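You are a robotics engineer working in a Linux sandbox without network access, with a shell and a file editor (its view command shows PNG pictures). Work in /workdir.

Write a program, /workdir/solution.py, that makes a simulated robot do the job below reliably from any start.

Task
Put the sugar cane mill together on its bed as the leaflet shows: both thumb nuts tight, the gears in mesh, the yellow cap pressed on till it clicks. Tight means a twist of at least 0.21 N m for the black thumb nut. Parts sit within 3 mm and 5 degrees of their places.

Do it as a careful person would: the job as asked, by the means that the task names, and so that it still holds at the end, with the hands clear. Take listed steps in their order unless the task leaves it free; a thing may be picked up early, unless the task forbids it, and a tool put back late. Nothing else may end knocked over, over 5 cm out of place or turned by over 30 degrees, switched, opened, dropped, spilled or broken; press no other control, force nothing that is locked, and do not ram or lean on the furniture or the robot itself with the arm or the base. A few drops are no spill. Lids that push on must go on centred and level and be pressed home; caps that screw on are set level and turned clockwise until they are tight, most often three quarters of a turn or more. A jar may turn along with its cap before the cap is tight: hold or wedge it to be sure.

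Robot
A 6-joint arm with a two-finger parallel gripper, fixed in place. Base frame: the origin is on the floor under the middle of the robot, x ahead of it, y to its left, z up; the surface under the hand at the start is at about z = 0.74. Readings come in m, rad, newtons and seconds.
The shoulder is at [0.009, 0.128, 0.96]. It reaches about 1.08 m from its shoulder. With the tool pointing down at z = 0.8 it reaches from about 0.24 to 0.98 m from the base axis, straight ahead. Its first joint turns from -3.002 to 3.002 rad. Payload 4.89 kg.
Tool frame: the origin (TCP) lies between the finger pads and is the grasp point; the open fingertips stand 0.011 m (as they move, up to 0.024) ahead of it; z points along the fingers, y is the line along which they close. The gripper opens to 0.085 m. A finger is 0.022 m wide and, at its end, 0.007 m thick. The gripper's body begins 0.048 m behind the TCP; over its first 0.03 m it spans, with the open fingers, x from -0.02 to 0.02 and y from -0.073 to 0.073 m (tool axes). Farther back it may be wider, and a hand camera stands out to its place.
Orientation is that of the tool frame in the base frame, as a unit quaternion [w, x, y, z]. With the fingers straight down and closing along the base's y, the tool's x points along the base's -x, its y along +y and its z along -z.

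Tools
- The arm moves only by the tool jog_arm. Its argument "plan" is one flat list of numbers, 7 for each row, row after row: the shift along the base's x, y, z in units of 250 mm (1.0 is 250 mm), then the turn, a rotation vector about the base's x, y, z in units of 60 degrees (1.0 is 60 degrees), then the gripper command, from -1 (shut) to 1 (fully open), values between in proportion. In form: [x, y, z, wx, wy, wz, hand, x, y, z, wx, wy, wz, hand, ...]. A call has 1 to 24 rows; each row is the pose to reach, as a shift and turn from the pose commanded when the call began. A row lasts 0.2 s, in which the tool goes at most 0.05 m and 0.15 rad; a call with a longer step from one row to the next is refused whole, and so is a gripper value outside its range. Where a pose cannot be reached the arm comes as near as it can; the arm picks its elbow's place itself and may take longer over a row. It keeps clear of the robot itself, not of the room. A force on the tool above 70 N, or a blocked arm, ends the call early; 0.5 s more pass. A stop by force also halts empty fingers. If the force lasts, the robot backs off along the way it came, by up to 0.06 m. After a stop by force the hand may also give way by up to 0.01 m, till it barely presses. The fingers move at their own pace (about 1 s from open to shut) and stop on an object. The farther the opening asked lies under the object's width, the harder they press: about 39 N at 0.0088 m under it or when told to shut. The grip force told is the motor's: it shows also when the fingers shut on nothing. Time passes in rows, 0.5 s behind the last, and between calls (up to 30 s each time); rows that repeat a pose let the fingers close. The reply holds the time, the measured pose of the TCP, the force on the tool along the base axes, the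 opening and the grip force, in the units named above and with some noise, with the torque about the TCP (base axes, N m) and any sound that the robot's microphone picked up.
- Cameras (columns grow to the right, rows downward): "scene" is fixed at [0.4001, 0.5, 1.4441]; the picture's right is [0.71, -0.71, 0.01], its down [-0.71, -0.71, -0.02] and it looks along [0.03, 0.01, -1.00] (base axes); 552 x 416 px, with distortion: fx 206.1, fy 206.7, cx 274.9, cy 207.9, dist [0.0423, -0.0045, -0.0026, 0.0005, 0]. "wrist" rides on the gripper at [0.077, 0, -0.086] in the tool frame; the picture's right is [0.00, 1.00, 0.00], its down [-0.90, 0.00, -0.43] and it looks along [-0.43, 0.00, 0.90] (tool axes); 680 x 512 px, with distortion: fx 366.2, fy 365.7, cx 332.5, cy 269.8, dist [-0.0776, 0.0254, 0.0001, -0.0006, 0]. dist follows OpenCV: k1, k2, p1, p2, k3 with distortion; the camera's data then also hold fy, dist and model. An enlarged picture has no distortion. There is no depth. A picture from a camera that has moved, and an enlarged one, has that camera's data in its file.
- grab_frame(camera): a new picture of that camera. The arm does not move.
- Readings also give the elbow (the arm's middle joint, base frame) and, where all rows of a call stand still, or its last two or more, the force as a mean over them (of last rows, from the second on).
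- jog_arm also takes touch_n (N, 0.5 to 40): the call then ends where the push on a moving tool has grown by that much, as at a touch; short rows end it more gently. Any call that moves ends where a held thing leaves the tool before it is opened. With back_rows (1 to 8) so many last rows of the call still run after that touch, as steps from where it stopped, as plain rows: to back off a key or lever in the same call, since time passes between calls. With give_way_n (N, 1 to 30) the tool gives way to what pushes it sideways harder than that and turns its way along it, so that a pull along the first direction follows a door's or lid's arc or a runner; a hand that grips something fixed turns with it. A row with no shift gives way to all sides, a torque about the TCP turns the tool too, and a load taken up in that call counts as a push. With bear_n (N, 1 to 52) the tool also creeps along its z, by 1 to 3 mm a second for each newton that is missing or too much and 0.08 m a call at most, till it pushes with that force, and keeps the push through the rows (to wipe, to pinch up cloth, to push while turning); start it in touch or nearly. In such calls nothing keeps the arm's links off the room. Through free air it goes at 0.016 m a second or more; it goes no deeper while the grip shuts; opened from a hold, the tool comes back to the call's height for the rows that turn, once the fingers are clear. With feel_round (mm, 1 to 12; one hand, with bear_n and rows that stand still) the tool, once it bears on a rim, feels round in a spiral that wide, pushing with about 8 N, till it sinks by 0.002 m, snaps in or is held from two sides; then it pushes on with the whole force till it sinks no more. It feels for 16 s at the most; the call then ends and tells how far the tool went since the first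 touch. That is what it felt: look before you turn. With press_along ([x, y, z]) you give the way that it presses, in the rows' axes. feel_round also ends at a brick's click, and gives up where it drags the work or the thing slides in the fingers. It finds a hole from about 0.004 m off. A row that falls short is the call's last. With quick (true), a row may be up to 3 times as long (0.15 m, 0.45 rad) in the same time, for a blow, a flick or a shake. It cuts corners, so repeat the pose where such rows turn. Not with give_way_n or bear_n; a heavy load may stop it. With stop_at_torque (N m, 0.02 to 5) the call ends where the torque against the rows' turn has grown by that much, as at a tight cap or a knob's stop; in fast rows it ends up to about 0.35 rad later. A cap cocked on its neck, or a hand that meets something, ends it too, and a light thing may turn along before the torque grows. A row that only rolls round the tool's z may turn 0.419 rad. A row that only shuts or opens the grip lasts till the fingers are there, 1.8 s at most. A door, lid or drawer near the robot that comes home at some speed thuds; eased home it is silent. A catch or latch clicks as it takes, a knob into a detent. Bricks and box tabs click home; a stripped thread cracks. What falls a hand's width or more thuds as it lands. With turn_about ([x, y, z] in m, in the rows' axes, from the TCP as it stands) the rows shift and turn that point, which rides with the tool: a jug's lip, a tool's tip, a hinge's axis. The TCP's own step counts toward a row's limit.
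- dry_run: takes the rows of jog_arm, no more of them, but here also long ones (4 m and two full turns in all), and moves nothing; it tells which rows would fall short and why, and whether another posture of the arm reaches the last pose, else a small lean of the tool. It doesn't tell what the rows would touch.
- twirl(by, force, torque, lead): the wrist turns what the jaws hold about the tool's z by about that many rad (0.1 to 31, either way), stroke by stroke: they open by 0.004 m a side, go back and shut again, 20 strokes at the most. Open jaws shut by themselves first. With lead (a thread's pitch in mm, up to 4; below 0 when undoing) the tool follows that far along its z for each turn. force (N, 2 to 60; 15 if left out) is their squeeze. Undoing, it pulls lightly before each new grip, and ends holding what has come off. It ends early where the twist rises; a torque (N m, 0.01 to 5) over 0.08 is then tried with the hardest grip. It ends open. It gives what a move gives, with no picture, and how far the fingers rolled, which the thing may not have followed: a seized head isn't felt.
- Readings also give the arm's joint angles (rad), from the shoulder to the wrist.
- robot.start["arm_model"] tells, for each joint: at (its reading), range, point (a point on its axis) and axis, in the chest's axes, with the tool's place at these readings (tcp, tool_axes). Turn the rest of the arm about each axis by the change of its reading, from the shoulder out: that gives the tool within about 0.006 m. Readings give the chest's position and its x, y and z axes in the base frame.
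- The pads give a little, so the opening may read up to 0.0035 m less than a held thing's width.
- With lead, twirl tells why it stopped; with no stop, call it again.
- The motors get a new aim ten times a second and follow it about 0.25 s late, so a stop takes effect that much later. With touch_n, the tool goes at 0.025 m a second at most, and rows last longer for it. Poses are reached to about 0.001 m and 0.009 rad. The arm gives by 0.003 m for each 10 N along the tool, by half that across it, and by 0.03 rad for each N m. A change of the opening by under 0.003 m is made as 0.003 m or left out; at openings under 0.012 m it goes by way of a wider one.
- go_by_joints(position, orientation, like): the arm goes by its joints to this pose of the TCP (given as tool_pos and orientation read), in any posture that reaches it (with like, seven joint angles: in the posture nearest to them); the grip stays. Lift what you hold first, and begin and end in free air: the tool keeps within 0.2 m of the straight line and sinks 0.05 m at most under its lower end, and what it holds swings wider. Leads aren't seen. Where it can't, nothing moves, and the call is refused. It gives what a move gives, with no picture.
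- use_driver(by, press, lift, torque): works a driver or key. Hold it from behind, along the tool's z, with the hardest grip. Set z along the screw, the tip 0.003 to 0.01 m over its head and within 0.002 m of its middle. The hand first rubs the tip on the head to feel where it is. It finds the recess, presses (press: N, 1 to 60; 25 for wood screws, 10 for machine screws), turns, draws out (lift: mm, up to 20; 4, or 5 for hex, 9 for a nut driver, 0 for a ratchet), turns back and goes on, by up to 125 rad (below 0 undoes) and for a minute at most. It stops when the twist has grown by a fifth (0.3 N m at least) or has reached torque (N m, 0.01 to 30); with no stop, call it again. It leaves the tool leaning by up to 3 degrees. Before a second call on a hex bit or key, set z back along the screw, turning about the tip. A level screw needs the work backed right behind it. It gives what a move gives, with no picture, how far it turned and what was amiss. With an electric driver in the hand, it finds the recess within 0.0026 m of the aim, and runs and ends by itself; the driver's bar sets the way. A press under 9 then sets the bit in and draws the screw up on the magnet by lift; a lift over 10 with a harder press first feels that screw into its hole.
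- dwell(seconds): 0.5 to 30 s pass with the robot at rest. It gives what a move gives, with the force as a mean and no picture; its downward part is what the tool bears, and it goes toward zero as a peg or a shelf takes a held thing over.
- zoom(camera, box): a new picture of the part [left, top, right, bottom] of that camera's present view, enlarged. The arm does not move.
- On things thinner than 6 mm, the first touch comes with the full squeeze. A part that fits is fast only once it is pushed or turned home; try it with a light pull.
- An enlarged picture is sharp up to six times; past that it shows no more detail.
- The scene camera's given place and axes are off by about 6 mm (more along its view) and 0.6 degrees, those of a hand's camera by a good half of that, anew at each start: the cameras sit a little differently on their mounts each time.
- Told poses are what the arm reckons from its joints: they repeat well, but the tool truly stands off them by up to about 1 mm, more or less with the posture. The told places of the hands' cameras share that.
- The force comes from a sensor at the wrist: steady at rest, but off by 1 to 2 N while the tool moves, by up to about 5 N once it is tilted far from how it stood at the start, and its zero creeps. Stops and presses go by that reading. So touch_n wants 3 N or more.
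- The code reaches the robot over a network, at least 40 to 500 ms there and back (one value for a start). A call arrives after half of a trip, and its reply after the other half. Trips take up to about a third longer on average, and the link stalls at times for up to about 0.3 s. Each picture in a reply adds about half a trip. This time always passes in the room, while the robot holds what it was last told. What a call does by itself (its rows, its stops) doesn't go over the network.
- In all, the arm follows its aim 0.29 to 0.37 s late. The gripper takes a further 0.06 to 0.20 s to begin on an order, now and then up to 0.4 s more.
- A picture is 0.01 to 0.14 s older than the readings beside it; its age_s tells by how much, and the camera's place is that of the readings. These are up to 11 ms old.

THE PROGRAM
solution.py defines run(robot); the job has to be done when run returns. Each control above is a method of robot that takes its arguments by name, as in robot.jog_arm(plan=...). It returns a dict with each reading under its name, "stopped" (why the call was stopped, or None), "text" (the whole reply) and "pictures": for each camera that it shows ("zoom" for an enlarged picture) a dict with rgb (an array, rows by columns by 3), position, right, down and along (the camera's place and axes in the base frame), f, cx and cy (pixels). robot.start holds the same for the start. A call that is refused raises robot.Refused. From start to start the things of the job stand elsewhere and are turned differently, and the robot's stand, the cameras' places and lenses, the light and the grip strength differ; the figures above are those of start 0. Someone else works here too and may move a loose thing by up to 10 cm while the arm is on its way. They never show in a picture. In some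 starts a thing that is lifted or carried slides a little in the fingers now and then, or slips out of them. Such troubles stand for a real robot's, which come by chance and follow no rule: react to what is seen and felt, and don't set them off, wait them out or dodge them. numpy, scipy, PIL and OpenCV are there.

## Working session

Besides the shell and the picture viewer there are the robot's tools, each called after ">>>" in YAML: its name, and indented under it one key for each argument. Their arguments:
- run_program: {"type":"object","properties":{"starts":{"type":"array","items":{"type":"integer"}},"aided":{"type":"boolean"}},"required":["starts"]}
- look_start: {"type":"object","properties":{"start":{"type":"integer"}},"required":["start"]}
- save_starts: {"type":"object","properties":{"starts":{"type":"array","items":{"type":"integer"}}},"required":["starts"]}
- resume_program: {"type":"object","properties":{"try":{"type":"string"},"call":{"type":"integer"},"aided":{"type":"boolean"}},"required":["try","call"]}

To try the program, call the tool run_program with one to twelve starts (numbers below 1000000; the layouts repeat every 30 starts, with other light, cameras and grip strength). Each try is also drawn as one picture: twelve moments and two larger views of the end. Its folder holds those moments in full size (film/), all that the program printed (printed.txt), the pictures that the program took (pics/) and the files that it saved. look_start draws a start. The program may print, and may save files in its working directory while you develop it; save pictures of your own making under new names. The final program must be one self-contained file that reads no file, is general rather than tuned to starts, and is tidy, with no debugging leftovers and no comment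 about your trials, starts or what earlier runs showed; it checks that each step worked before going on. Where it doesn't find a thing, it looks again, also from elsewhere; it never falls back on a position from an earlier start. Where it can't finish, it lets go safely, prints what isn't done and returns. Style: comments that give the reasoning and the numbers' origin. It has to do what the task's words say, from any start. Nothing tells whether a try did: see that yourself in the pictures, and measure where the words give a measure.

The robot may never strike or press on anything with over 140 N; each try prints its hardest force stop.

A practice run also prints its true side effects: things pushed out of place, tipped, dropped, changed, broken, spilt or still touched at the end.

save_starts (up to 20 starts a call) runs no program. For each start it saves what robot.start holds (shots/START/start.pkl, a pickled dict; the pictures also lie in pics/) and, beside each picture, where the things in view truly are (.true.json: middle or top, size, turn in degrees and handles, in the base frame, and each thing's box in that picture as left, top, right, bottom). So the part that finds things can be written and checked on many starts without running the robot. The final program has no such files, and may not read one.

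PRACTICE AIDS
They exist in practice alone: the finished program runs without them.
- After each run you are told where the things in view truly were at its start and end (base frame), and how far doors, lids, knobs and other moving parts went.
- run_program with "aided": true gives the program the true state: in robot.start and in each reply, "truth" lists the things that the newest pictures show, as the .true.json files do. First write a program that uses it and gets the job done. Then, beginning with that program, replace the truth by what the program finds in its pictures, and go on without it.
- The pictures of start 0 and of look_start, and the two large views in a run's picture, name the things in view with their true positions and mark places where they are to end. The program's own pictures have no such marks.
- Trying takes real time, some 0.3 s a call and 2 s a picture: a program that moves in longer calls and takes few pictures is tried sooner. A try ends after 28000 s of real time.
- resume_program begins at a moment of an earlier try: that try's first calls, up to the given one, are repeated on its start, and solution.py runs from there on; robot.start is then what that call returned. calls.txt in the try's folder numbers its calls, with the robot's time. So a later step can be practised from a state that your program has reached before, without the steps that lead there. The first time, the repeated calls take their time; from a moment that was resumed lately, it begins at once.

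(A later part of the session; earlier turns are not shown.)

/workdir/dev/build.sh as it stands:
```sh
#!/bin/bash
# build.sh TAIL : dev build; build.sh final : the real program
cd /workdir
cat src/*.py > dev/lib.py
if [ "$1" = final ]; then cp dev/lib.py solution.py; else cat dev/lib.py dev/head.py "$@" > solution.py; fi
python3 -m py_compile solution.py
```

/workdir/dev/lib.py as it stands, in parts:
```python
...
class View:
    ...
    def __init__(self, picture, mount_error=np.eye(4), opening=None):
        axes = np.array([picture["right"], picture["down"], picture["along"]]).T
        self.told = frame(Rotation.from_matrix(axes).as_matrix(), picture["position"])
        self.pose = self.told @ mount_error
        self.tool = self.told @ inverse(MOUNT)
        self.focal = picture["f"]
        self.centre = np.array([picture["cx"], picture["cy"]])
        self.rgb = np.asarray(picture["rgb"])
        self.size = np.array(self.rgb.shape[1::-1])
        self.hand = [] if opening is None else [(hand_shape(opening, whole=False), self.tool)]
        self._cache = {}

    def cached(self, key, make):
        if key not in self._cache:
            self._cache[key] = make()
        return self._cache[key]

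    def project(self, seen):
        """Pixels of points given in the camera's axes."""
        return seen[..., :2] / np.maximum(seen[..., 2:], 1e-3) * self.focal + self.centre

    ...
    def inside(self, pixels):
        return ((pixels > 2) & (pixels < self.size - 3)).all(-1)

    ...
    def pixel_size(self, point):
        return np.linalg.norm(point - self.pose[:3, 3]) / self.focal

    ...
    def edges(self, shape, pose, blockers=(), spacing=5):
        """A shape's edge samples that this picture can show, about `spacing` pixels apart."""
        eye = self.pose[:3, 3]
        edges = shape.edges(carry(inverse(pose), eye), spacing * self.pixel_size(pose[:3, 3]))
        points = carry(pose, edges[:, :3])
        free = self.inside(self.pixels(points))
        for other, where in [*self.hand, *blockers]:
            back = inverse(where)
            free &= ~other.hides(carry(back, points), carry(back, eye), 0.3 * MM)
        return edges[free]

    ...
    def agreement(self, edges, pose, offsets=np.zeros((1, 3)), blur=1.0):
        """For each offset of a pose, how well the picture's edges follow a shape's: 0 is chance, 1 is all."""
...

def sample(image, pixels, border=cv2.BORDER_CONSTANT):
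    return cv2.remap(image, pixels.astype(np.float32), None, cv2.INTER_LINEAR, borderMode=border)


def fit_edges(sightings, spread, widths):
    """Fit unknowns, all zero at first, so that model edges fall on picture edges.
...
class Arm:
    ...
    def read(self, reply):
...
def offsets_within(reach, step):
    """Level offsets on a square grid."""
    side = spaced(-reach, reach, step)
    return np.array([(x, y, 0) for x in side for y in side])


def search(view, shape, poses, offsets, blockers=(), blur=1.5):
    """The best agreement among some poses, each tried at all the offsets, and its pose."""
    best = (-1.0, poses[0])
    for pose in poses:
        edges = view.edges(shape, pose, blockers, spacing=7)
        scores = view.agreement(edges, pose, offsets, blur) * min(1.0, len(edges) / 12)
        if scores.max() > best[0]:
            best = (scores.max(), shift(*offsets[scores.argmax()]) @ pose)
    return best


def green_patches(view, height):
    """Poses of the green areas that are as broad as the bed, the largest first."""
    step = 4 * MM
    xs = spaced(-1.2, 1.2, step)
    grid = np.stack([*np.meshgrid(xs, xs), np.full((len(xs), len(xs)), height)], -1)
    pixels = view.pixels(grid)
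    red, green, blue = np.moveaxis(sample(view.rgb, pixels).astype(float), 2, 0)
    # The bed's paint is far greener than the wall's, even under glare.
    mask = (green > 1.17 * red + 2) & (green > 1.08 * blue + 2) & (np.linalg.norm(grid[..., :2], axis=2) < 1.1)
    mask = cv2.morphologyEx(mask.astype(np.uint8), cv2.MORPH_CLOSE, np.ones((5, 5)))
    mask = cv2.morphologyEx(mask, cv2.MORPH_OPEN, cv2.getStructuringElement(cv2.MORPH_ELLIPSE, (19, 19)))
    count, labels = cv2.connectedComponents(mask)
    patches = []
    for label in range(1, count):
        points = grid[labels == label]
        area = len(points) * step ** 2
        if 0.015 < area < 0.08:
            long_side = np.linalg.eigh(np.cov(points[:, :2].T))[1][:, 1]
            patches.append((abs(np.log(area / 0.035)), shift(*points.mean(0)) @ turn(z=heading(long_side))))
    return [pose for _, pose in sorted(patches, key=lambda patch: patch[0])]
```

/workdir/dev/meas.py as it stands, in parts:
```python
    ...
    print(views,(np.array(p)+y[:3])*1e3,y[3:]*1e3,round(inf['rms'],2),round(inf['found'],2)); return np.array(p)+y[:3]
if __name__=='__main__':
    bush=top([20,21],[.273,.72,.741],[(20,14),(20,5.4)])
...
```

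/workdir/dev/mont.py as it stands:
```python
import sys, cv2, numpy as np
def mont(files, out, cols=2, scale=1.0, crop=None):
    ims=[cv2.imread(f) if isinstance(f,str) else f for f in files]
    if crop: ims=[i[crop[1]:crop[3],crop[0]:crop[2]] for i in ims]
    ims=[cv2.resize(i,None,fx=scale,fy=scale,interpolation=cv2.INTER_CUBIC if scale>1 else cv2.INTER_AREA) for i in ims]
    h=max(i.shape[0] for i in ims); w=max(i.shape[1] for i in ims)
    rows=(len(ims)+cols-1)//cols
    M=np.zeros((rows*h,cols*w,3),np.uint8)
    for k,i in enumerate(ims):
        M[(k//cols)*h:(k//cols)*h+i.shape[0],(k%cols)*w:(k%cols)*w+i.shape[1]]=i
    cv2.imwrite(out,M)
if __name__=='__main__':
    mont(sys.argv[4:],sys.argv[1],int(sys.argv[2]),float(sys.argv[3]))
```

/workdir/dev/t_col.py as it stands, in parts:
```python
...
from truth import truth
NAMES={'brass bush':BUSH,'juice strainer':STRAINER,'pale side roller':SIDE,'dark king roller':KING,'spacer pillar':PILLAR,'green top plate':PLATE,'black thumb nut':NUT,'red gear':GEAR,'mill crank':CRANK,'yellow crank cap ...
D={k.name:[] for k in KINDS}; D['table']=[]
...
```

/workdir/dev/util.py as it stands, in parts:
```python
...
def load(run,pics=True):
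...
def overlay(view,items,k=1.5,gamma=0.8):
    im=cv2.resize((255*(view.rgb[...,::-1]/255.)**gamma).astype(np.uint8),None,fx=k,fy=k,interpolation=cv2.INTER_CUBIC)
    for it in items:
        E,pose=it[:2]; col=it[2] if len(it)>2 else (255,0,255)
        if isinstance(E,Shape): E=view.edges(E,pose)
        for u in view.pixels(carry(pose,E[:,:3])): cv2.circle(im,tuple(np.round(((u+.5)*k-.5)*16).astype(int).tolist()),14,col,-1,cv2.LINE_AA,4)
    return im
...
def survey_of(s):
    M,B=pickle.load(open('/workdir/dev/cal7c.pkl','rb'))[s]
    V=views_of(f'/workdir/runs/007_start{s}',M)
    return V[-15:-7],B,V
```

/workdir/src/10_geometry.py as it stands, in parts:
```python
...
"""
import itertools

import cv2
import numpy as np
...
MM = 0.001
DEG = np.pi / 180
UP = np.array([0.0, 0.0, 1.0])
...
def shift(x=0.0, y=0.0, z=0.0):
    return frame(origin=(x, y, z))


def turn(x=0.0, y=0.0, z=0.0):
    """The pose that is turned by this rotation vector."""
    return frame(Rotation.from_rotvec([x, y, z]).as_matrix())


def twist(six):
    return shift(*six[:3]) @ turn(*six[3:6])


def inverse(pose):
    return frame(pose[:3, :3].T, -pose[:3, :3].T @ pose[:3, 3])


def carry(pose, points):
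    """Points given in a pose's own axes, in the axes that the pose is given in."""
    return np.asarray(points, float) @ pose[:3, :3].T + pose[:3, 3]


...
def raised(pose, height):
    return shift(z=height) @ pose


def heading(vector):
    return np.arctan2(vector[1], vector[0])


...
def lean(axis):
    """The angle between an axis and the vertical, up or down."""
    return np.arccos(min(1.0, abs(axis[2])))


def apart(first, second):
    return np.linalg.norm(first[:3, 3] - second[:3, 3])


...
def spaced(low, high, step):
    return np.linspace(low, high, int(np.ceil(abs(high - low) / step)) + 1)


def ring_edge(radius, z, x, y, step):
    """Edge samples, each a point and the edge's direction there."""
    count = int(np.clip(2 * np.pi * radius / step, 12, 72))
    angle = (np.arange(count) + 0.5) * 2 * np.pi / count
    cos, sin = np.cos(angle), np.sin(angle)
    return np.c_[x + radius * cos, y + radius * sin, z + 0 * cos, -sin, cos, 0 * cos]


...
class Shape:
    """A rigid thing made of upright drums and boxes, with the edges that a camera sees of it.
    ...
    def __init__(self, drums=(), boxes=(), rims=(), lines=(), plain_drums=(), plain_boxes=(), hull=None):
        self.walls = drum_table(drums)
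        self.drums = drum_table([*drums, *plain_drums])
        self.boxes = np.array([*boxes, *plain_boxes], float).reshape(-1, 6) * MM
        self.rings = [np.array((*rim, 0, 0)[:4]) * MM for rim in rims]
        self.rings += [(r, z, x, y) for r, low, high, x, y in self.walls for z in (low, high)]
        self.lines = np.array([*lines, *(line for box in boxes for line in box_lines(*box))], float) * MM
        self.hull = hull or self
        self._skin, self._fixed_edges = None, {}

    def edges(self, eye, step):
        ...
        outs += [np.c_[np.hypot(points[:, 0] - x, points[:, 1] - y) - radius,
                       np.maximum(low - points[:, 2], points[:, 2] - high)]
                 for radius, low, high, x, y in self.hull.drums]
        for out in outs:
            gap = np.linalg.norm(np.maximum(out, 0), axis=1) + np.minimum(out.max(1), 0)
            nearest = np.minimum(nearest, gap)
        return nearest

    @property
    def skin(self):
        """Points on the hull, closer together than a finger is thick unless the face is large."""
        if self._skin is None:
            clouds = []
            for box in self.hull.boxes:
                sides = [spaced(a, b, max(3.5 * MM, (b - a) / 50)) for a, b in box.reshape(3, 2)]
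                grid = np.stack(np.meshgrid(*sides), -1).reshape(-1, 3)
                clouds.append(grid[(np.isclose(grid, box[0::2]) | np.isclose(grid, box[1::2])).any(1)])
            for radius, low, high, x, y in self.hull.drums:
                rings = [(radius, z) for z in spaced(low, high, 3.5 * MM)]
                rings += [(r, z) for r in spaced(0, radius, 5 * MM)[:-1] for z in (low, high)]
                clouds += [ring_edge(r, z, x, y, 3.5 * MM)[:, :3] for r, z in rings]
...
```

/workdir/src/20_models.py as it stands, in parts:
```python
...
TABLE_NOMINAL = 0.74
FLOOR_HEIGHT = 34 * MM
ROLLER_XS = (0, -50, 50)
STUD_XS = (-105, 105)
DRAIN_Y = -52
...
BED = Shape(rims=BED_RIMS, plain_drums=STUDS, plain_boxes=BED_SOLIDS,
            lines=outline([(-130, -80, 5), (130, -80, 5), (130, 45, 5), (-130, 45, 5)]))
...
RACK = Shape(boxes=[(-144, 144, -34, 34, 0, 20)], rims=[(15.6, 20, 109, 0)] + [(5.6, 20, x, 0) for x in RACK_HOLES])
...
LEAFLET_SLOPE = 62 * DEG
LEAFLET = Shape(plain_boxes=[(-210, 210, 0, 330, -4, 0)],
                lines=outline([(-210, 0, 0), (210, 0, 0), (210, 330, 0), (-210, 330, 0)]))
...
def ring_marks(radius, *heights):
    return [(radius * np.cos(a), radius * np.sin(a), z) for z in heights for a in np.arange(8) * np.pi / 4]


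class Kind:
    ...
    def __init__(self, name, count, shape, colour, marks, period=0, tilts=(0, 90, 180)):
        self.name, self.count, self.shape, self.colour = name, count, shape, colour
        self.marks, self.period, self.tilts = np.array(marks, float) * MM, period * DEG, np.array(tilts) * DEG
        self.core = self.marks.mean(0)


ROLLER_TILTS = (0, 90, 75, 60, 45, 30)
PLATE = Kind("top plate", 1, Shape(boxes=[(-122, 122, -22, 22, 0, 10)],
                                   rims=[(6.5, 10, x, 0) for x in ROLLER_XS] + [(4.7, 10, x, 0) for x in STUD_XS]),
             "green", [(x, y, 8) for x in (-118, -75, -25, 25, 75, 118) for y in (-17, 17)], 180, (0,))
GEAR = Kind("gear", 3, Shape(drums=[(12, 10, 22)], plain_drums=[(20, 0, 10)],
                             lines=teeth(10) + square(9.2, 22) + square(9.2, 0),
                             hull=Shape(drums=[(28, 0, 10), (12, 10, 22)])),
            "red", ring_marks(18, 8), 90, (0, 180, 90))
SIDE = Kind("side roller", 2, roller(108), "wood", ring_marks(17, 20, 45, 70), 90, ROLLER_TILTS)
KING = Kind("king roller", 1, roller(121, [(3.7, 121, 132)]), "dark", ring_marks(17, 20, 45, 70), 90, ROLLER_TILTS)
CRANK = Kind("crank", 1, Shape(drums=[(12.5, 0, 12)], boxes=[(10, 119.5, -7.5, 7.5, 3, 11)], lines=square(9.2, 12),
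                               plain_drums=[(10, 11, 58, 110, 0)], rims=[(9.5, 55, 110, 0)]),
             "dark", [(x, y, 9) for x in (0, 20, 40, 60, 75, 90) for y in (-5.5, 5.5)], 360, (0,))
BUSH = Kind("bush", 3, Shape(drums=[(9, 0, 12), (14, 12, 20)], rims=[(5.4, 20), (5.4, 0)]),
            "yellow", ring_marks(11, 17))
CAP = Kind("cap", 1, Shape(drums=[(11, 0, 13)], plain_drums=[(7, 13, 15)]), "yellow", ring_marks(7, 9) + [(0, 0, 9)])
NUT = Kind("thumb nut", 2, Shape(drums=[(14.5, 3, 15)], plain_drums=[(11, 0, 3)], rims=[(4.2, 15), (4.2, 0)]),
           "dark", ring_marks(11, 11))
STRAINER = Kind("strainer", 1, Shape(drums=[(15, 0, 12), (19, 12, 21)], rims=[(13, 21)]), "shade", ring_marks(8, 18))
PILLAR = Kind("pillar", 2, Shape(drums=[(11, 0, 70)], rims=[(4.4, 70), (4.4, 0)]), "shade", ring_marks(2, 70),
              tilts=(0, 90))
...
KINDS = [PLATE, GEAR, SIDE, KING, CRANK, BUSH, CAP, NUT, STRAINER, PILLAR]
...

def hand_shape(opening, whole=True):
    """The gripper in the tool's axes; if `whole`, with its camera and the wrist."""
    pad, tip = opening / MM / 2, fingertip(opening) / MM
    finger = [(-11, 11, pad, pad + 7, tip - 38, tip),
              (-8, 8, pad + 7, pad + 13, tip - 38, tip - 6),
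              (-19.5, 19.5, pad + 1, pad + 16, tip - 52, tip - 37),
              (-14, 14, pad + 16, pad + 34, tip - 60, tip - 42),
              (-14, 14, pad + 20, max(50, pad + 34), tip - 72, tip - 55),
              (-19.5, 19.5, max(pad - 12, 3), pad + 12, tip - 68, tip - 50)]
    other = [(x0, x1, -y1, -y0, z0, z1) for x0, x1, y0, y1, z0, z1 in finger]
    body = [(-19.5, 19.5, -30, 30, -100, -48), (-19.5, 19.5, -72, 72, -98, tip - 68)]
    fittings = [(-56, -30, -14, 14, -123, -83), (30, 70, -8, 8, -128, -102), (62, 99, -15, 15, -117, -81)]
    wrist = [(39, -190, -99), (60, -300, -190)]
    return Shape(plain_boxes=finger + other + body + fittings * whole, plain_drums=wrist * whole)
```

```bash
cd /workdir; python3 - <<'E'
p='/workdir/src/10_geometry.py'; s=open(p).read()
old=s[s.index('    @property\n    def skin(self):'):]
new='''    @cached_property
    def clouds(self):
        """Points on each solid of the hull, closer together than a finger is thick unless it is large."""
        clouds = []
        for box in self.hull.boxes:
            sides = [spaced(a, b, max(3.5 * MM, (b - a) / 50)) for a, b in box.reshape(3, 2)]
            grid = np.stack(np.meshgrid(*sides), -1).reshape(-1, 3)
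            clouds.append(grid[(np.isclose(grid, box[0::2]) | np.isclose(grid, box[1::2])).any(1)])
        for radius, low, high, x, y in self.hull.drums:
            rings = [(radius, z) for z in spaced(low, high, 3.5 * MM)]
            rings += [(r, z) for r in spaced(0, radius, 5 * MM)[:-1] for z in (low, high)]
            clouds.append(np.vstack([ring_edge(r, z, x, y, 3.5 * MM)[:, :3] for r, z in rings]))
        return clouds

    @cached_property
    def skin(self):
        return np.vstack(self.clouds)

    @cached_property
    def size(self):
        """The radius of a ball round the origin that holds it."""
        return np.linalg.norm(self.skin, axis=1).max()


class Thing:
    """A shape at a pose; `kind` is set for the parts of the mill."""

    def __init__(self, shape, pose, kind=None):
        self.shape, self.pose, self.kind = shape, pose, kind

    @property
    def skin(self):
        return carry(self.pose, self.shape.skin)

    @property
    def core(self):
        return carry(self.pose, self.kind.core)

    def distance(self, points):
        return self.shape.distance(carry(inverse(self.pose), points))

    def hides(self, points, eye, grown):
        back = inverse(self.pose)
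        return self.shape.hides(carry(back, points), carry(back, eye), grown)


'''
s=s.replace(old,new)
s=s.replace("        self._skin, self._fixed_edges = None, {}\n","        self._fixed_edges = {}\n")
s=s.replace("import itertools\n","import itertools\nfrom functools import cached_property, lru_cache\n")
open(p,'w').write(s)

p='/workdir/src/20_models.py'; s=open(p).read()
s=s.replace('''             "dark", [(x, y, 9) for x in (0, 20, 40, 60, 75, 90) for y in (-5.5, 5.5)], 360, (0,))''','''             "wood", np.add(ring_marks(6, 25, 45), (110, 0, 0)), 360, (0,))''')
s=s.replace('def hand_shape(','@lru_cache(64)\ndef hand_shape(')
s=s.replace('''        self.core = self.marks.mean(0)
''','''        self.core = self.marks.mean(0)
        self.radius = np.linalg.norm((shape.skin - self.core)[:, :2], axis=1).max()

    def resting(self, tilt, level):
        """Its pose at this tilt on a level surface, with its core above the origin."""
        pose = turn(y=tilt) @ shift(*-self.core)
        return raised(pose, level - carry(pose, self.shape.skin)[:, 2].min())

    def at(self, pose):
        return Thing(self.shape, pose, self)
''')
s=s.replace('FLOOR_HEIGHT = 34 * MM\n','FLOOR_HEIGHT = 34 * MM\nTABLE_XS, TABLE_YS = (-0.65, 0.65), (-0.27, 0.43)      # the table that the bed is bolted to\n')
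open(p,'w').write(s)

p='/workdir/src/30_vision.py'; s=open(p).read()
s=s.replace("[(hand_shape(opening, whole=False), self.tool)]","[Thing(hand_shape(round(opening, 4), False), self.tool)]")
old=s[s.index('        for other, where in [*self.hand, *blockers]:'):s.index('        return edges[free]')]
s=s.replace(old,'''        for other in [*self.hand, *blockers]:
            free &= ~other.hides(points, eye, 0.3 * MM)
''')
s=s.replace('''    @property
    def tones(self):
        """Logarithmic colour, so that an edge counts the same in shade as in light."""
        return self.cached("tones", lambda: cv2.GaussianBlur(np.log(self.rgb + np.float32(25)), (0, 0), 0.8))
''','''    def shows(self, point):
        """Whether a point is in the picture and not behind the fingers."""
        return bool(self.inside(self.pixels(point))) and not any(
            hand.hides(point[None], self.pose[:3, 3], 0)[0] for hand in self.hand)

    def silhouette(self, thing):
        """Which pixels a thing covers."""
        def make():
            mask = np.zeros(self.rgb.shape[:2], np.uint8)
            for cloud in thing.shape.clouds:
                seen = carry(inverse(self.pose) @ thing.pose, cloud)
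                pixels = self.project(seen[seen[:, 2] > 0.02])
                if len(pixels) > 2:
                    cv2.fillConvexPoly(mask, cv2.convexHull(np.round(pixels).astype(np.int32)), 1)
            return mask > 0
        return self.cached((thing.shape, thing.pose.tobytes()), make)

    def paint(self, colour, white):
        """Where the picture shows one of the parts' colours; `white` is the table's colour.

        The limits lie between the parts' measured spreads of log colour ratio and of lightness.
        """
        def make():
            rgb = cv2.blur(self.rgb.astype(np.float32), (3, 3)) / white + 0.02
            red, blue = np.log(rgb[..., 0] / rgb[..., 1]), np.log(rgb[..., 2] / rgb[..., 1])
            light = rgb.mean(2)
            plain = light[(np.abs(red) < 0.06) & (np.abs(blue) < 0.1) & (light > 0.6)]
            light = light / (np.median(plain) if plain.size > 0.1 * light.size else 1.0)
            grey = (np.abs(red) < 0.22) & (blue > -0.3)
            return {"green": red < -0.25, "red": red > 0.42,
                    "wood": (red > 0.08) & (red < 0.35) & (blue > -0.65) & (blue < -0.16) & (light > 0.38),
                    "yellow": (red > -0.15) & (red < 0.4) & (blue < np.where(light > 0.9, -0.22, -0.55)),
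                    "dark": grey & (light < 0.56), "shade": grey & (light < 0.68)}
        return self.cached("paint", make)[colour]

    @cached_property
    def tones(self):
        """Logarithmic colour, so that an edge counts the same in shade as in light."""
        return cv2.GaussianBlur(np.log(self.rgb + np.float32(25)), (0, 0), 0.8)
''')
s=s.replace('''def sample(image, pixels, border=cv2.BORDER_CONSTANT):
    return cv2.remap(image, pixels.astype(np.float32), None, cv2.INTER_LINEAR, borderMode=border)
''','''def sample(image, pixels, border=cv2.BORDER_CONSTANT):
    """An image's values at rows of pixels, in batches that OpenCV can take."""
    return np.concatenate([cv2.remap(image, pixels[k:k + 30000].astype(np.float32), None, cv2.INTER_LINEAR,
                                     borderMode=border) for k in range(0, len(pixels), 30000)])
''')
open(p,'w').write(s)

p='/workdir/src/50_find.py'; s=open(p).read()
old=s[s.index('def search('):s.index('def green_patches(')]
new='''def in_the_way(view, point, reach, things):
    """The things that come within `reach` of the line of sight to a point."""
    line = point + spaced(0, 1, 0.04)[:, None] * (view.pose[:3, 3] - point)
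    return [thing for thing in things if thing.distance(line).min() < reach + 0.01]


def search(views, shape, poses, offsets=np.zeros((1, 3)), things=(), blur=1.5):
    """The best agreement among some poses, each tried at all the offsets, and its pose."""
    blockers = [in_the_way(view, poses[0][:3, 3], shape.size, things) for view in views]
    best = (-1.0, poses[0])
    for pose in poses:
        edges = [view.edges(shape, pose, others, spacing=6) for view, others in zip(views, blockers)]
        scores = sum(len(e) * view.agreement(e, pose, offsets, blur) for view, e in zip(views, edges))
        # A handful of samples can agree by chance, so eight that agree with nothing are added.
        scores = scores / (sum(map(len, edges)) + 8)
        if scores.max() > best[0]:
            best = (scores.max(), shift(*offsets[scores.argmax()]) @ pose)
    return best


def fit(views, shape, pose, spread, pivot, things=(), widths=(3, 2, 1.2, 0.8)):
    """Refine a pose; `spread` tells how free it is along and about the axes of `pivot`."""
    def moved(six):
        return pivot @ twist(six) @ inverse(pivot) @ pose
    sightings = [(view, view.edges(shape, pose, in_the_way(view, pose[:3, 3], shape.size, things), spacing=3),
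                  lambda six, back=inverse(view.pose): back @ moved(six)) for view in views]
    return moved(fit_edges(sightings, spread, widths))


def about(point, rotation):
    return shift(*point) @ turn(*rotation) @ shift(*-point)


def upright(pose):
    return pose[2, 2] > np.cos(8 * DEG)


def settle(views, kind, pose, things, reach, yaws=(0.0,)):
    """The agreement and pose of a part that rests within `reach` of a pose, turned by one of `yaws`."""
    core = carry(pose, kind.core)
    views = [view for view in views if view.shows(core)]
    if not views:
        return 0.0, pose
    step = max(1.5 * min(view.pixel_size(core) for view in views), reach / 12)
    poses = [about(core, yaw * UP) @ pose for yaw in yaws]
    pose = search(views, kind.shape, poses, offsets_within(reach, step), things)[1]
    # What stands flat is level and at its support's height; what lies on its side may be propped up.
    loose = lean(pose[:3, 2]) > 8 * DEG
    spread = [3 * MM, 3 * MM, 3 * MM if loose else 0.2 * MM, *[0.08 if loose else 0.002] * 2, 0.08]
    pose = fit(views, kind.shape, pose, spread, shift(*carry(pose, kind.core)), things)
    return search(views, kind.shape, [pose], things=things, blur=1.0)[0], pose


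class Paint:
    """What some views show of one colour, leaving out the pixels of things that are known."""

    def __init__(self, views, colour, white, things, table):
        self.layers = []
        for view in views:
            covered = np.any([view.silhouette(thing) for thing in [*view.hand, *things]], axis=0)
            free = view.silhouette(table) & ~cv2.dilate(covered.astype(np.uint8), np.ones((5, 5))).astype(bool)
            layer = np.dstack([view.paint(colour, white) & free, free]).astype(np.float32)
            self.layers.append((view, cv2.GaussianBlur(layer, (0, 0), 1.5)))

    def share(self, places, marks):
        """For marks set off from each place, the share of their sightings that shows the colour."""
        sums = np.zeros((len(places), 2))
        for view, layer in self.layers:
            near = np.flatnonzero(view.inside(view.pixels(places + marks.mean(0))))
            if len(near):
                sums[near] += sample(layer, view.pixels(places[near, None] + marks)).mean(1)
        return sums[:, 0] / (sums[:, 1] + 0.25)


def candidates(paint, kind, rest, region):
    """Poses at one tilt, best first, where a part's marks show its colour; each with the yaws to try."""
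    long = kind is PLATE or lean(rest[:3, 2]) > 8 * DEG
    marks = carry(rest, kind.marks)
    spread = np.linalg.norm(marks[:, :2], axis=1).max()
    probe = [(x, y, marks[:, 2].mean()) for x, y, _ in offsets_within(min(spread, 15 * MM), 7 * MM)]
    places = region[paint.share(region, np.array(probe)) > 0.1]
    if len(places) == 0:
        return
    if not long:
        places = (places[:, None] + offsets_within(1 * MM, 2 * MM)[[0, 1, 2, 3]]).reshape(-1, 3)
    step = min(15 * DEG, 6 * MM / spread)
    yaws = np.arange(0, np.pi if kind is PLATE else 2 * np.pi, step) if long else [0.0]
    shares = np.array([paint.share(places, carry(turn(z=yaw), marks)) for yaw in yaws])
    if long:
        tries = [k * step / 2 + flip for k in (-2, -1, 0, 1, 2) for flip in (0, np.pi)[:1 + (kind is not PLATE)]]
    else:
        tries = np.arange(0, kind.period + 1e-6, min(15 * DEG, 3 * MM / kind.radius))
    best = shares.max(0)
    for _ in range(kind.count + 4):
        k = best.argmax()
        if best[k] < 0.4:
            return
        yield shift(*places[k]) @ turn(z=yaws[shares[:, k].argmax()]) @ rest, tries
        best[np.linalg.norm(places - places[k], axis=1) < np.clip(spread, 10 * MM, 25 * MM)] = 0


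'''
s=s.replace(old,new)
open(p,'w').write(s)
E
cat > src/60_scene.py <<'E'
# ---------------------------------------------------------------------------- the work place

SURE, LIKELY = 0.6, 0.42      # edge agreement: true parts reach 0.5 to 0.9, chance stays under 0.35


class Scene:
    """What is known to stand on the table."""

    def __init__(self, bed):
        self.bed = Thing(BED, bed)
        self.level = bed[2, 3] - FLOOR_HEIGHT
        slab = np.r_[TABLE_XS, TABLE_YS, -0.001, 0] / MM
        self.table = Thing(Shape(plain_boxes=[slab]), raised(bed, -FLOOR_HEIGHT))
        self.rack = self.leaflet = None
        self.loose, self.fitted = [], []
        self.white = np.ones(3, np.float32)

    def things(self, but=None):
        every = [self.bed, self.rack, self.leaflet, *self.fitted, *self.loose]
        return [thing for thing in every if thing is not None and thing is not but]

    def grid(self, step, inset=0.015):
        """Places all over the table, at height zero."""
        xs, ys = (spaced(low + inset, high - inset, step) for low, high in (TABLE_XS, TABLE_YS))
        return carry(self.bed.pose, np.stack(np.meshgrid(xs, ys, 0), -1).reshape(-1, 3)) * (1, 1, 0)

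    def missing(self, kind):
        return kind.count - sum(part.kind is kind for part in self.loose + self.fitted)

    def find_fixtures(self, views):
        """Take the table's colour, and find the leaflet behind the bed and the rack beside it."""
        places = (self.grid(0.01) + self.level * UP)[:, None]
        colours = np.vstack([sample(view.rgb, view.pixels(places))[view.inside(view.pixels(places))] for view in views])
        # Bare table is most of what is seen and lighter than nearly all the rest.
        self.white = np.median(colours[colours.sum(1) > np.percentile(colours.sum(1), 40)], axis=0).astype(np.float32)
        found = []
        for shape, place, slope in ((LEAFLET, (0, 0.2), LEAFLET_SLOPE), (RACK, (-0.32, 0.02), 0)):
            poses = [self.table.pose @ shift(*place) @ turn(z=yaw) @ turn(x=slope) for yaw in np.arange(-14, 15, 1.5) * DEG]
            score, pose = search(views, shape, poses, offsets_within(0.1, 4 * MM), [self.bed], blur=2.5)
            pose = fit(views, shape, pose, [4 * MM, 4 * MM, 1e-4, 1e-4, 1e-4, 0.03], shift(*pose[:3, 3]), [self.bed])
            found.append(Thing(shape, pose) if score > 0.3 else None)
        self.leaflet, self.rack = found

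    def find_parts(self, views, region, kinds=KINDS):
        """Add the missing parts that these views show standing, lying or leaning on the table."""
        for threshold in (SURE, LIKELY):
            for kind in kinds:
                if self.missing(kind):
                    self.find_kind(views, region, kind, threshold)

    def find_kind(self, views, region, kind, threshold):
        paint = Paint(views, kind.colour, self.white, self.things(), self.table)
        found = []
        for tilt in kind.tilts:
            for pose, yaws in candidates(paint, kind, kind.resting(tilt, self.level), region):
                if not any(score > SURE and self.clash(kind.at(pose), [part]) for score, part in found):
                    score, pose = settle(views, kind, pose, self.things(), 6 * MM, yaws)
                    DEBUG(kind.name, tilt, score, pose)
                    found.append((score - 0.05 * (tilt > 0), kind.at(pose)))
            if sum(score > SURE for score, _ in found) >= self.missing(kind):
                break
        for score, part in sorted(found, key=lambda pair: -pair[0]):
            if score > threshold and self.missing(kind) and not self.clash(part, self.things()):
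                part.score = score
                self.loose.append(part)

    @staticmethod
    def clash(part, things):
        """Whether a supposed part would reach into a thing by more than the pictures can be wrong."""
        return any(min(thing.distance(part.skin).min(), part.distance(thing.skin).min()) < -4 * MM
                   for thing in things if apart(thing.pose, part.pose) < thing.shape.size + part.shape.size)


def DEBUG(*a):
    pass
E
dev/build.sh final; cd dev; cat > t_find.py <<'E'
from util import *
import lib,time
NAMES={'brass bush':BUSH,'juice strainer':STRAINER,'pale side roller':SIDE,'dark king roller':KING,'spacer pillar':PILLAR,'green top plate':PLATE,'black thumb nut':NUT,'red gear':GEAR,'mill crank':CRANK,'yellow crank cap':CAP}
def centre(p):
    s=p.shape.skin; return carry(p.pose,(s.min(0)+s.max(0))/2)
if __name__=='__main__':
  for s in map(int,sys.argv[1:]):
    S,B,V=survey_of(s); t=time.time(); log=[]
    lib.DEBUG=lambda n,tl,sc,p:log.append((n,round(tl/DEG),round(sc,2),(inverse(B)@p)[:2,3]*1e3))
    sc=Scene(B); sc.find_fixtures(S); t1=time.time(); sc.find_parts(S,sc.grid(.004))
    print('== start',s,sc.white,round(t1-t,1),round(time.time()-t1,1),'missing',[k.name for k in KINDS if sc.missing(k)])
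    T={(t['name'],tuple(np.round(t['centre'],2))):t for v in V for t in (v.truth or [])}.values()
    for p in sc.loose:
        c=[t for t in T if NAMES[t['name']] is p.kind]
        t=min(c,key=lambda t:np.linalg.norm(t['centre']-centre(p))) if c else None
        print(f'  {p.kind.name:12s} {p.score:.2f} tilt {np.arccos(p.pose[2,2])/DEG:.0f} yaw {heading(p.pose[:3,0])/DEG:.0f}',*([(centre(p)-t['centre'])*1e3,t['tilt'],t['yaw']] if t else []))
    print('  others',[(n,tl,x) for n,tl,x,p in log if x>.3 and not any(np.linalg.norm((inverse(B)@q.pose)[:2,3]*1e3-p)<2 and q.kind.name==n for q in sc.loose)])
    mont([overlay(v,[(v.edges(p.shape,p.pose,sc.things(p),3),p.pose) for p in sc.things()],1.3) for v in S[:2]+S[5:7]],f'/tmp/m{s}.png',2,1)
E
python3 t_find.py 4 16
```

```text
== start 4 [190. 187. 182.] 6.6 30.3 missing []
  top plate    0.83 tilt 0 yaw 128 [ 0.89 -0.81  0.68] 0 128.0
  side roller  0.71 tilt 0 yaw 13 [ 0.63 -1.02  0.56] 0 -157.0
  side roller  0.68 tilt 0 yaw 72 [0.74 0.51 0.61] 0 -21.0
  crank        0.71 tilt 0 yaw 59 [ 0.03 -2.53  0.41] 0 59.0
  bush         0.83 tilt 0 yaw -0 [ 0.8  -0.89  0.56] 0 134.0
  bush         0.81 tilt 0 yaw 0 [ 0.57 -0.54  0.54] 0 130.0
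  bush         0.80 tilt 0 yaw -0 [ 1.3  -0.66  0.54] 0 -88.0
  cap          0.74 tilt 0 yaw 0
  thumb nut    0.75 tilt 0 yaw -0 [0.95 0.05 1.13] 0 -151.0
  thumb nut    0.69 tilt 0 yaw 0 [ 0.8  -0.64  1.05] 0 -12.0
  strainer     0.72 tilt 0 yaw 0 [ 0.68 -0.41  1.12] 0 -101.0
  gear         0.58 tilt 0 yaw 17 [ 0.47 -0.4   0.58] 0 107.0
  gear         0.55 tilt 0 yaw 39 [ 0.29 -0.33  0.5 ] 0 129.0
  gear         0.46 tilt 0 yaw 23 [ 0.61 -1.05  0.66] 0 113.0
  king roller  0.48 tilt 87 yaw 36 [ 700.45 -101.39    0.45] 90 -70.0
  pillar       0.56 tilt 0 yaw 0 [ 1.02 -0.99  0.61] 0 102.0
  pillar       0.55 tilt 0 yaw 0 [ 0.17 -0.3   0.67] 0 -101.0
  others [('top plate', 0, np.float64(0.51)), ('top plate', 0, np.float64(0.54)), ('top plate', 0, np.float64(0.57)), ('top plate', 0, np.float64(0.41)), ('king roller', 90, np.float64(0.44)), ('king roller', 75, np.float64(0.42)), ('king roller', 75, np.float64(0.47)), ('king roller', 75, np.float64(0.34)), ('king roller', 60, np.float64(0.42)), ('bush', 0, np.float64(0.36)), ('bush', 0, np.float64(0.35)), ('pillar', 90, np.float64(0.31)), ('king roller', 90, np.float64(0.44)), ('king roller', 75, np.float64(0.42)), ('king roller', 75, np.float64(0.47)), ('king roller', 75, np.float64(0.34)), ('king roller', 60, np.float64(0.42)), ('pillar', 90, np.float64(0.31))]
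== start 16 [173. 179. 173.] 8.0 48.3 missing ['pillar']
  top plate    0.84 tilt 0 yaw 68 [-1.2  -1.3   0.54] 0 -112.0
  side roller  0.68 tilt 0 yaw 16 [-1.36 -1.36  0.49] 0 21.0
  king roller  0.63 tilt 90 yaw -125 [-1.   -2.07  0.9 ] 90 56.0
  bush         0.85 tilt 0 yaw 0 [-1.31 -1.14  0.5 ] 0 34.0
  bush         0.83 tilt 0 yaw -0 [-0.96 -1.68  0.51] 0 164.0
  bush         0.82 tilt 0 yaw -0 [-0.45 -1.42  0.46] 0 39.0
  cap          0.78 tilt 0 yaw -0
  thumb nut    0.84 tilt 0 yaw -0 [-1.22 -1.14  1.1 ] 0 -106.0
  thumb nut    0.74 tilt 0 yaw 0 [-1.16 -1.25  1.06] 0 176.0
  strainer     0.79 tilt 0 yaw -0 [-1.2  -1.06  1.02] 0 -123.0
  pillar       0.60 tilt 0 yaw 0 [-1.75 -0.7   0.7 ] 0 105.0
  gear         0.54 tilt 0 yaw 69 [-1.85 -0.5   0.45] 0 69.0
  gear         0.52 tilt 0 yaw 13 [-1.58 -1.36  0.52] 0 14.0
  gear         0.49 tilt 0 yaw 12 [-1.49 -0.7   0.53] 0 12.0
  side roller  0.52 tilt 72 yaw -69 [-0.58 -1.85  0.42] 72 -137.0
  crank        0.85 tilt 0 yaw 18 [-0.64 -1.19  0.39] 0 18.0
  others [('top plate', 0, np.float64(0.63)), ('top plate', 0, np.float64(0.43)), ('top plate', 0, np.float64(0.43)), ('top plate', 0, np.float64(0.48)), ('crank', 0, np.float64(0.47)), ('crank', 0, np.float64(0.47)), ('crank', 0, np.float64(0.44)), ('crank', 0, np.float64(0.45)), ('crank', 0, np.float64(0.48)), ('bush', 0, np.float64(0.42)), ('thumb nut', 0, np.float64(0.51)), ('strainer', 0, np.float64(0.32)), ('pillar', 90, np.float64(0.33))]
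```

View /tmp/m16.png

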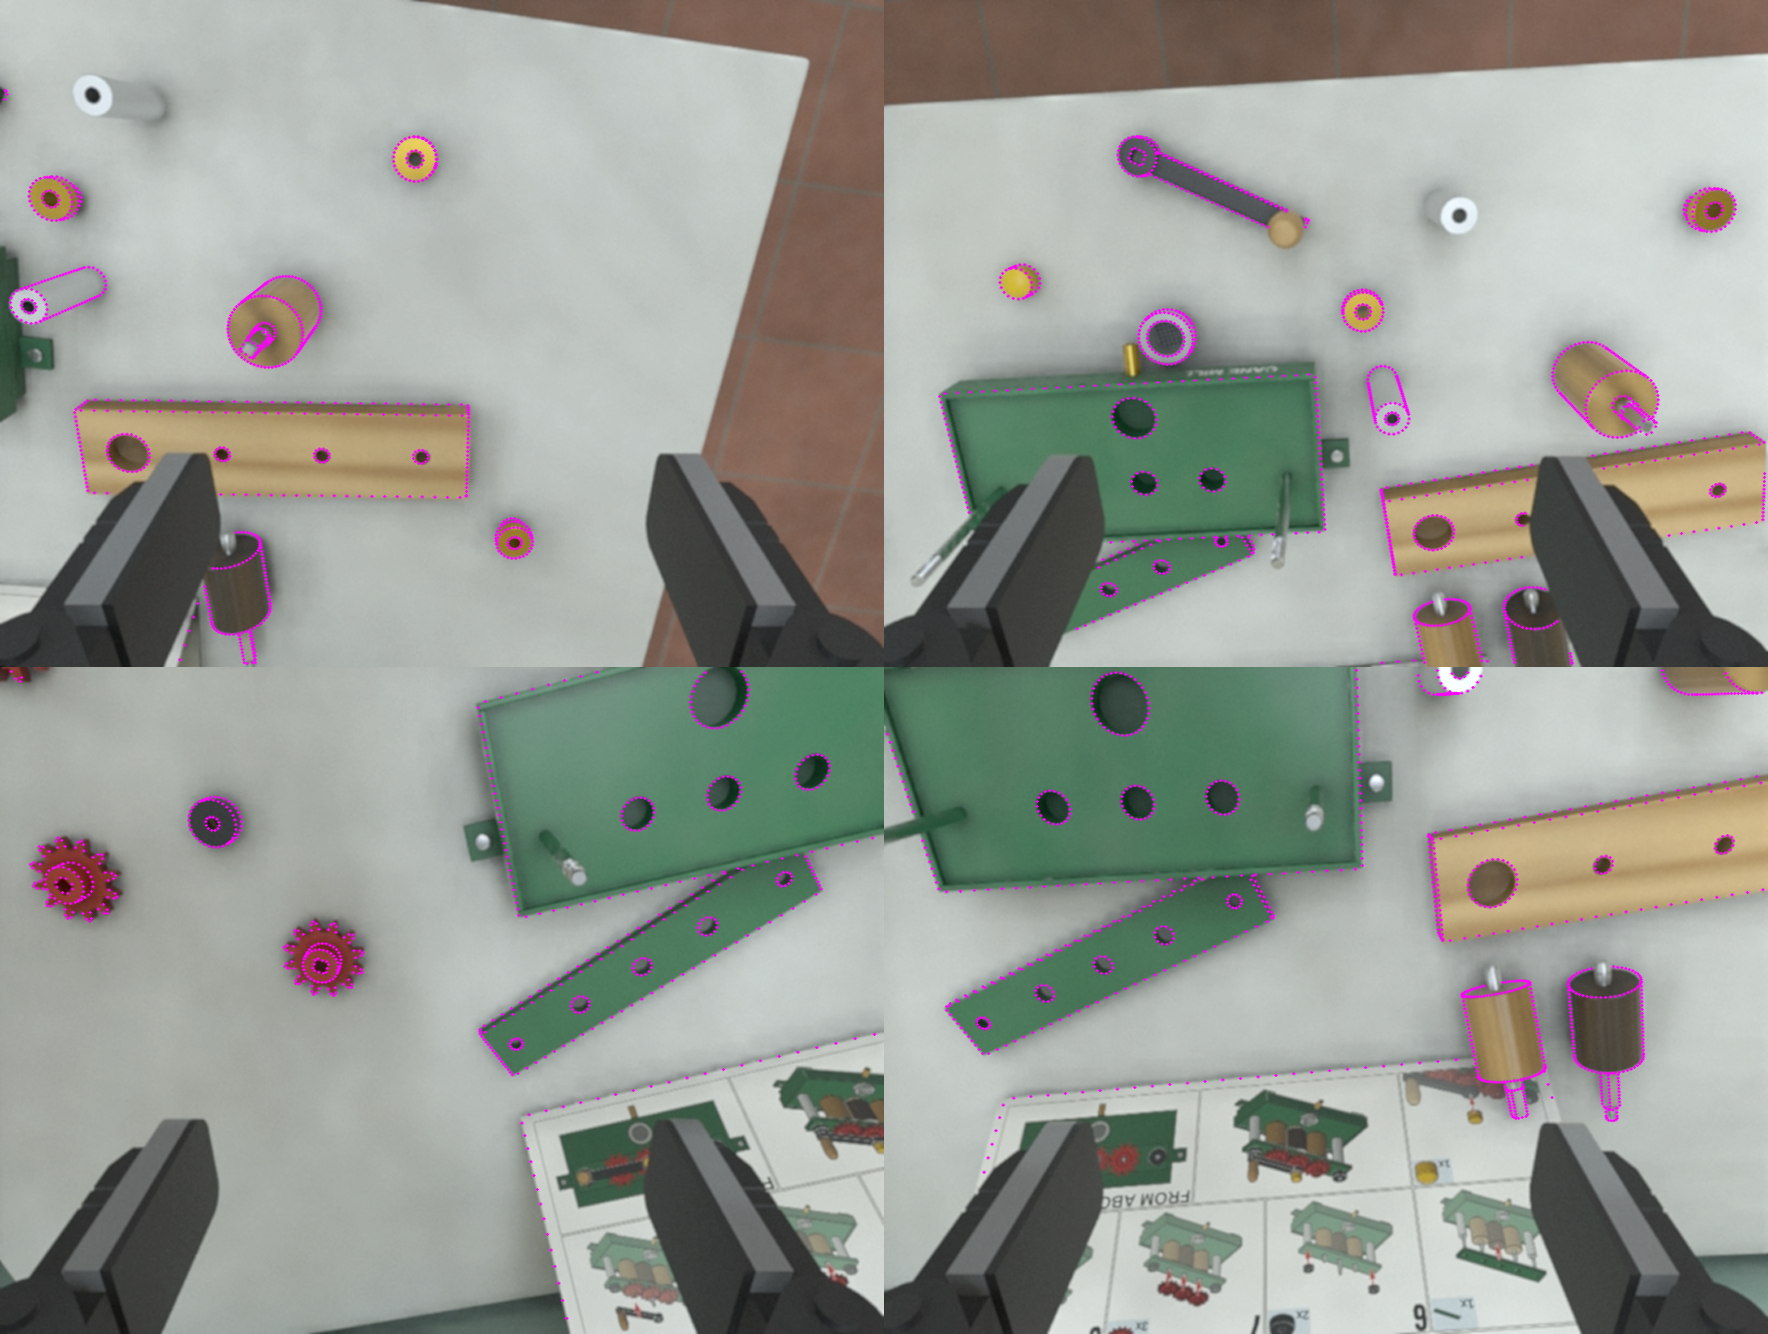

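```bash
cd /workdir/dev; cat > /tmp/a.py <<'E'
import sys; sys.path.insert(0,'/workdir/dev')
from util import *
np.set_printoptions(precision=3)
L=load('/workdir/runs/007_start4'); st=L[0][2]
for k,v in st['arm_model'].items(): print(k,np.array(v))
print(st.keys()); print(L[-3][2]['text'])
E
python3 /tmp/a.py; cat t_cal.py
```

```text
at [ 0.057 -0.009  0.     1.793  1.784  1.571  0.057]
range [[-2.967  2.967]
 [-1.658  1.955]
 [ 0.     0.   ]
 [ 0.035  2.862]
 [-1.152  4.765]
 [-2.967  2.967]
 [-3.054  3.054]]
point [[0.06  0.    0.   ]
 [0.052 0.138 0.   ]
 [0.052 0.138 0.   ]
 [0.056 0.007 0.425]
 [0.438 0.029 0.342]
 [0.431 0.156 0.342]
 [0.531 0.161 0.242]]
axis [[ 0.     0.     1.   ]
 [-0.058  0.998  0.   ]
 [ 0.     0.     0.   ]
 [-0.058  0.998  0.   ]
 [ 0.058 -0.998  0.   ]
 [-0.998 -0.058 -0.   ]
 [ 0.    -0.    -1.   ]]
slides [False False False False False False False]
tcp [0.531 0.161 0.1  ]
tool_axes [[-1.  0. -0.]
 [ 0.  1. -0.]
 [ 0. -0. -1.]]
dict_keys(['stopped', 'text', 'time', 'tool_pos', 'orientation', 'force', 'moment', 'gripper_width', 'gripper_force', 'joint angles', 'elbow', 'chest position', 'chest axes', 'truth', 'pictures', 'arm_model'])
time: 86.1
tool_pos: [0.4567, 0.6045, 0.8029]
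orientation: [-0.002, -0.336, 0.942, -0.001]
force: [-1.0, -1.7, 7.1]
mean force: [-0.83, -1.73, 7.05]
moment: [0.06, 0.1, 0.02]
gripper_width: 0.0
gripper_force: 16.6
joint angles: [0.803, 0.754, 0.0, 1.428, 2.176, 1.571, 0.117]
elbow: [0.2571, 0.214, 1.2698]
joints allow a turn about the tool's z of: [2.793, -3.142]
chest position: [-0.0002, -0.0001, 0.9599]
chest axes: [[1.0, 0.0, 0.0001], [0.0, 1.0, 0.0002], [-0.0001, -0.0002, 1.0]]
from util import *
out={}; ims=[]
for s in (0,4,7,12,16,19):
    V=views_of(f'/workdir/runs/007_start{s}'); v=V[0]
    c=green_patches(v,0.772)[0]
    if c[:3,1]@c[:3,3]<0: c=c@turn(z=np.pi)
    sc,bed=search(v,BED,[c@shift(y=0.0175)@turn(z=a*DEG) for a in np.arange(-8,8.1,1)],offsets_within(0.03,0.002))
    n=len(V)-15-1-1
    W=V[1:1+n]
    found=[search(w,BED,[bed@turn(z=a*DEG) for a in (-1,0,1)],offsets_within(0.012,0.001)) for w in W]
    print(s,len(V),round(sc,2),bed[:3,3]*1e3,[round(f[0],2) for f in found])
    # init by linear solve on found positions
    from scipy.optimize import least_squares
    P=np.array([[0,0,0],[.05,0,0],[-.05,0,0],[0,-.052,0]])
    def pose(w,x): return inverse(w.told@twist(x[:6]))@bed@shift(*x[6:9])@turn(z=x[9])
    sp=np.array([.003]*3+[.006]*3+[.01,.01,.01,.03])
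    x0=least_squares(lambda x:np.r_[np.concatenate([(w.project(carry(pose(w,x),P))-w.pixels(carry(f[1],P))).ravel()/2 for w,f in zip(W,found)]),x/sp],np.zeros(10),x_scale=sp).x
    S=[(w,w.edges(BED_HOLES,f[1],spacing=3),(lambda x,w=w:pose(w,x0+x))) for w,f in zip(W,found)]
    x=x0+fit_edges(S,sp,[4,3,2,1,0.7])
    M=twist(x[:6]); B=bed@shift(*x[6:9])@turn(z=x[9]); print('   ',x[:6]*1e3,B[:3,3]*1e3)
    for w,e,_ in S:
        w.pose=w.told@M
        y=fit_edges([(w,e,lambda y:inverse(w.pose)@B@shift(y[0],y[1])@turn(z=y[2]))],[.003,.003,.02],[2,1,.7]); print(y*1e3,end='')
    print()
    out[s]=(M,B)
    if s in (0,4,12):
      for w in (V[1+n],V[-4]):
        w.pose=w.told@M
        U,Z=np.meshgrid(np.arange(20,60,1/12),np.arange(30,-35,-1/12)) if w.w>0.08 else np.meshgrid(np.arange(-20,20,1/12),np.arange(30,-35,-1/12))
        im=sample(w.rgb,w.pixels(carry(w.tool,np.stack([U*0+11,U,Z],-1)*MM)))[...,::-1]; im=(255*(im/255)**.5).astype(np.uint8).copy()
        for k in range(0,800,60): cv2.line(im,(k,0),(k,900),(255,100,0)); cv2.line(im,(0,k),(900,k),(255,100,0))
        ims.append(im)
pickle.dump(out,open('/workdir/dev/cal7.pkl','wb'))
mont(ims,'/tmp/m.png',6,0.66)
```

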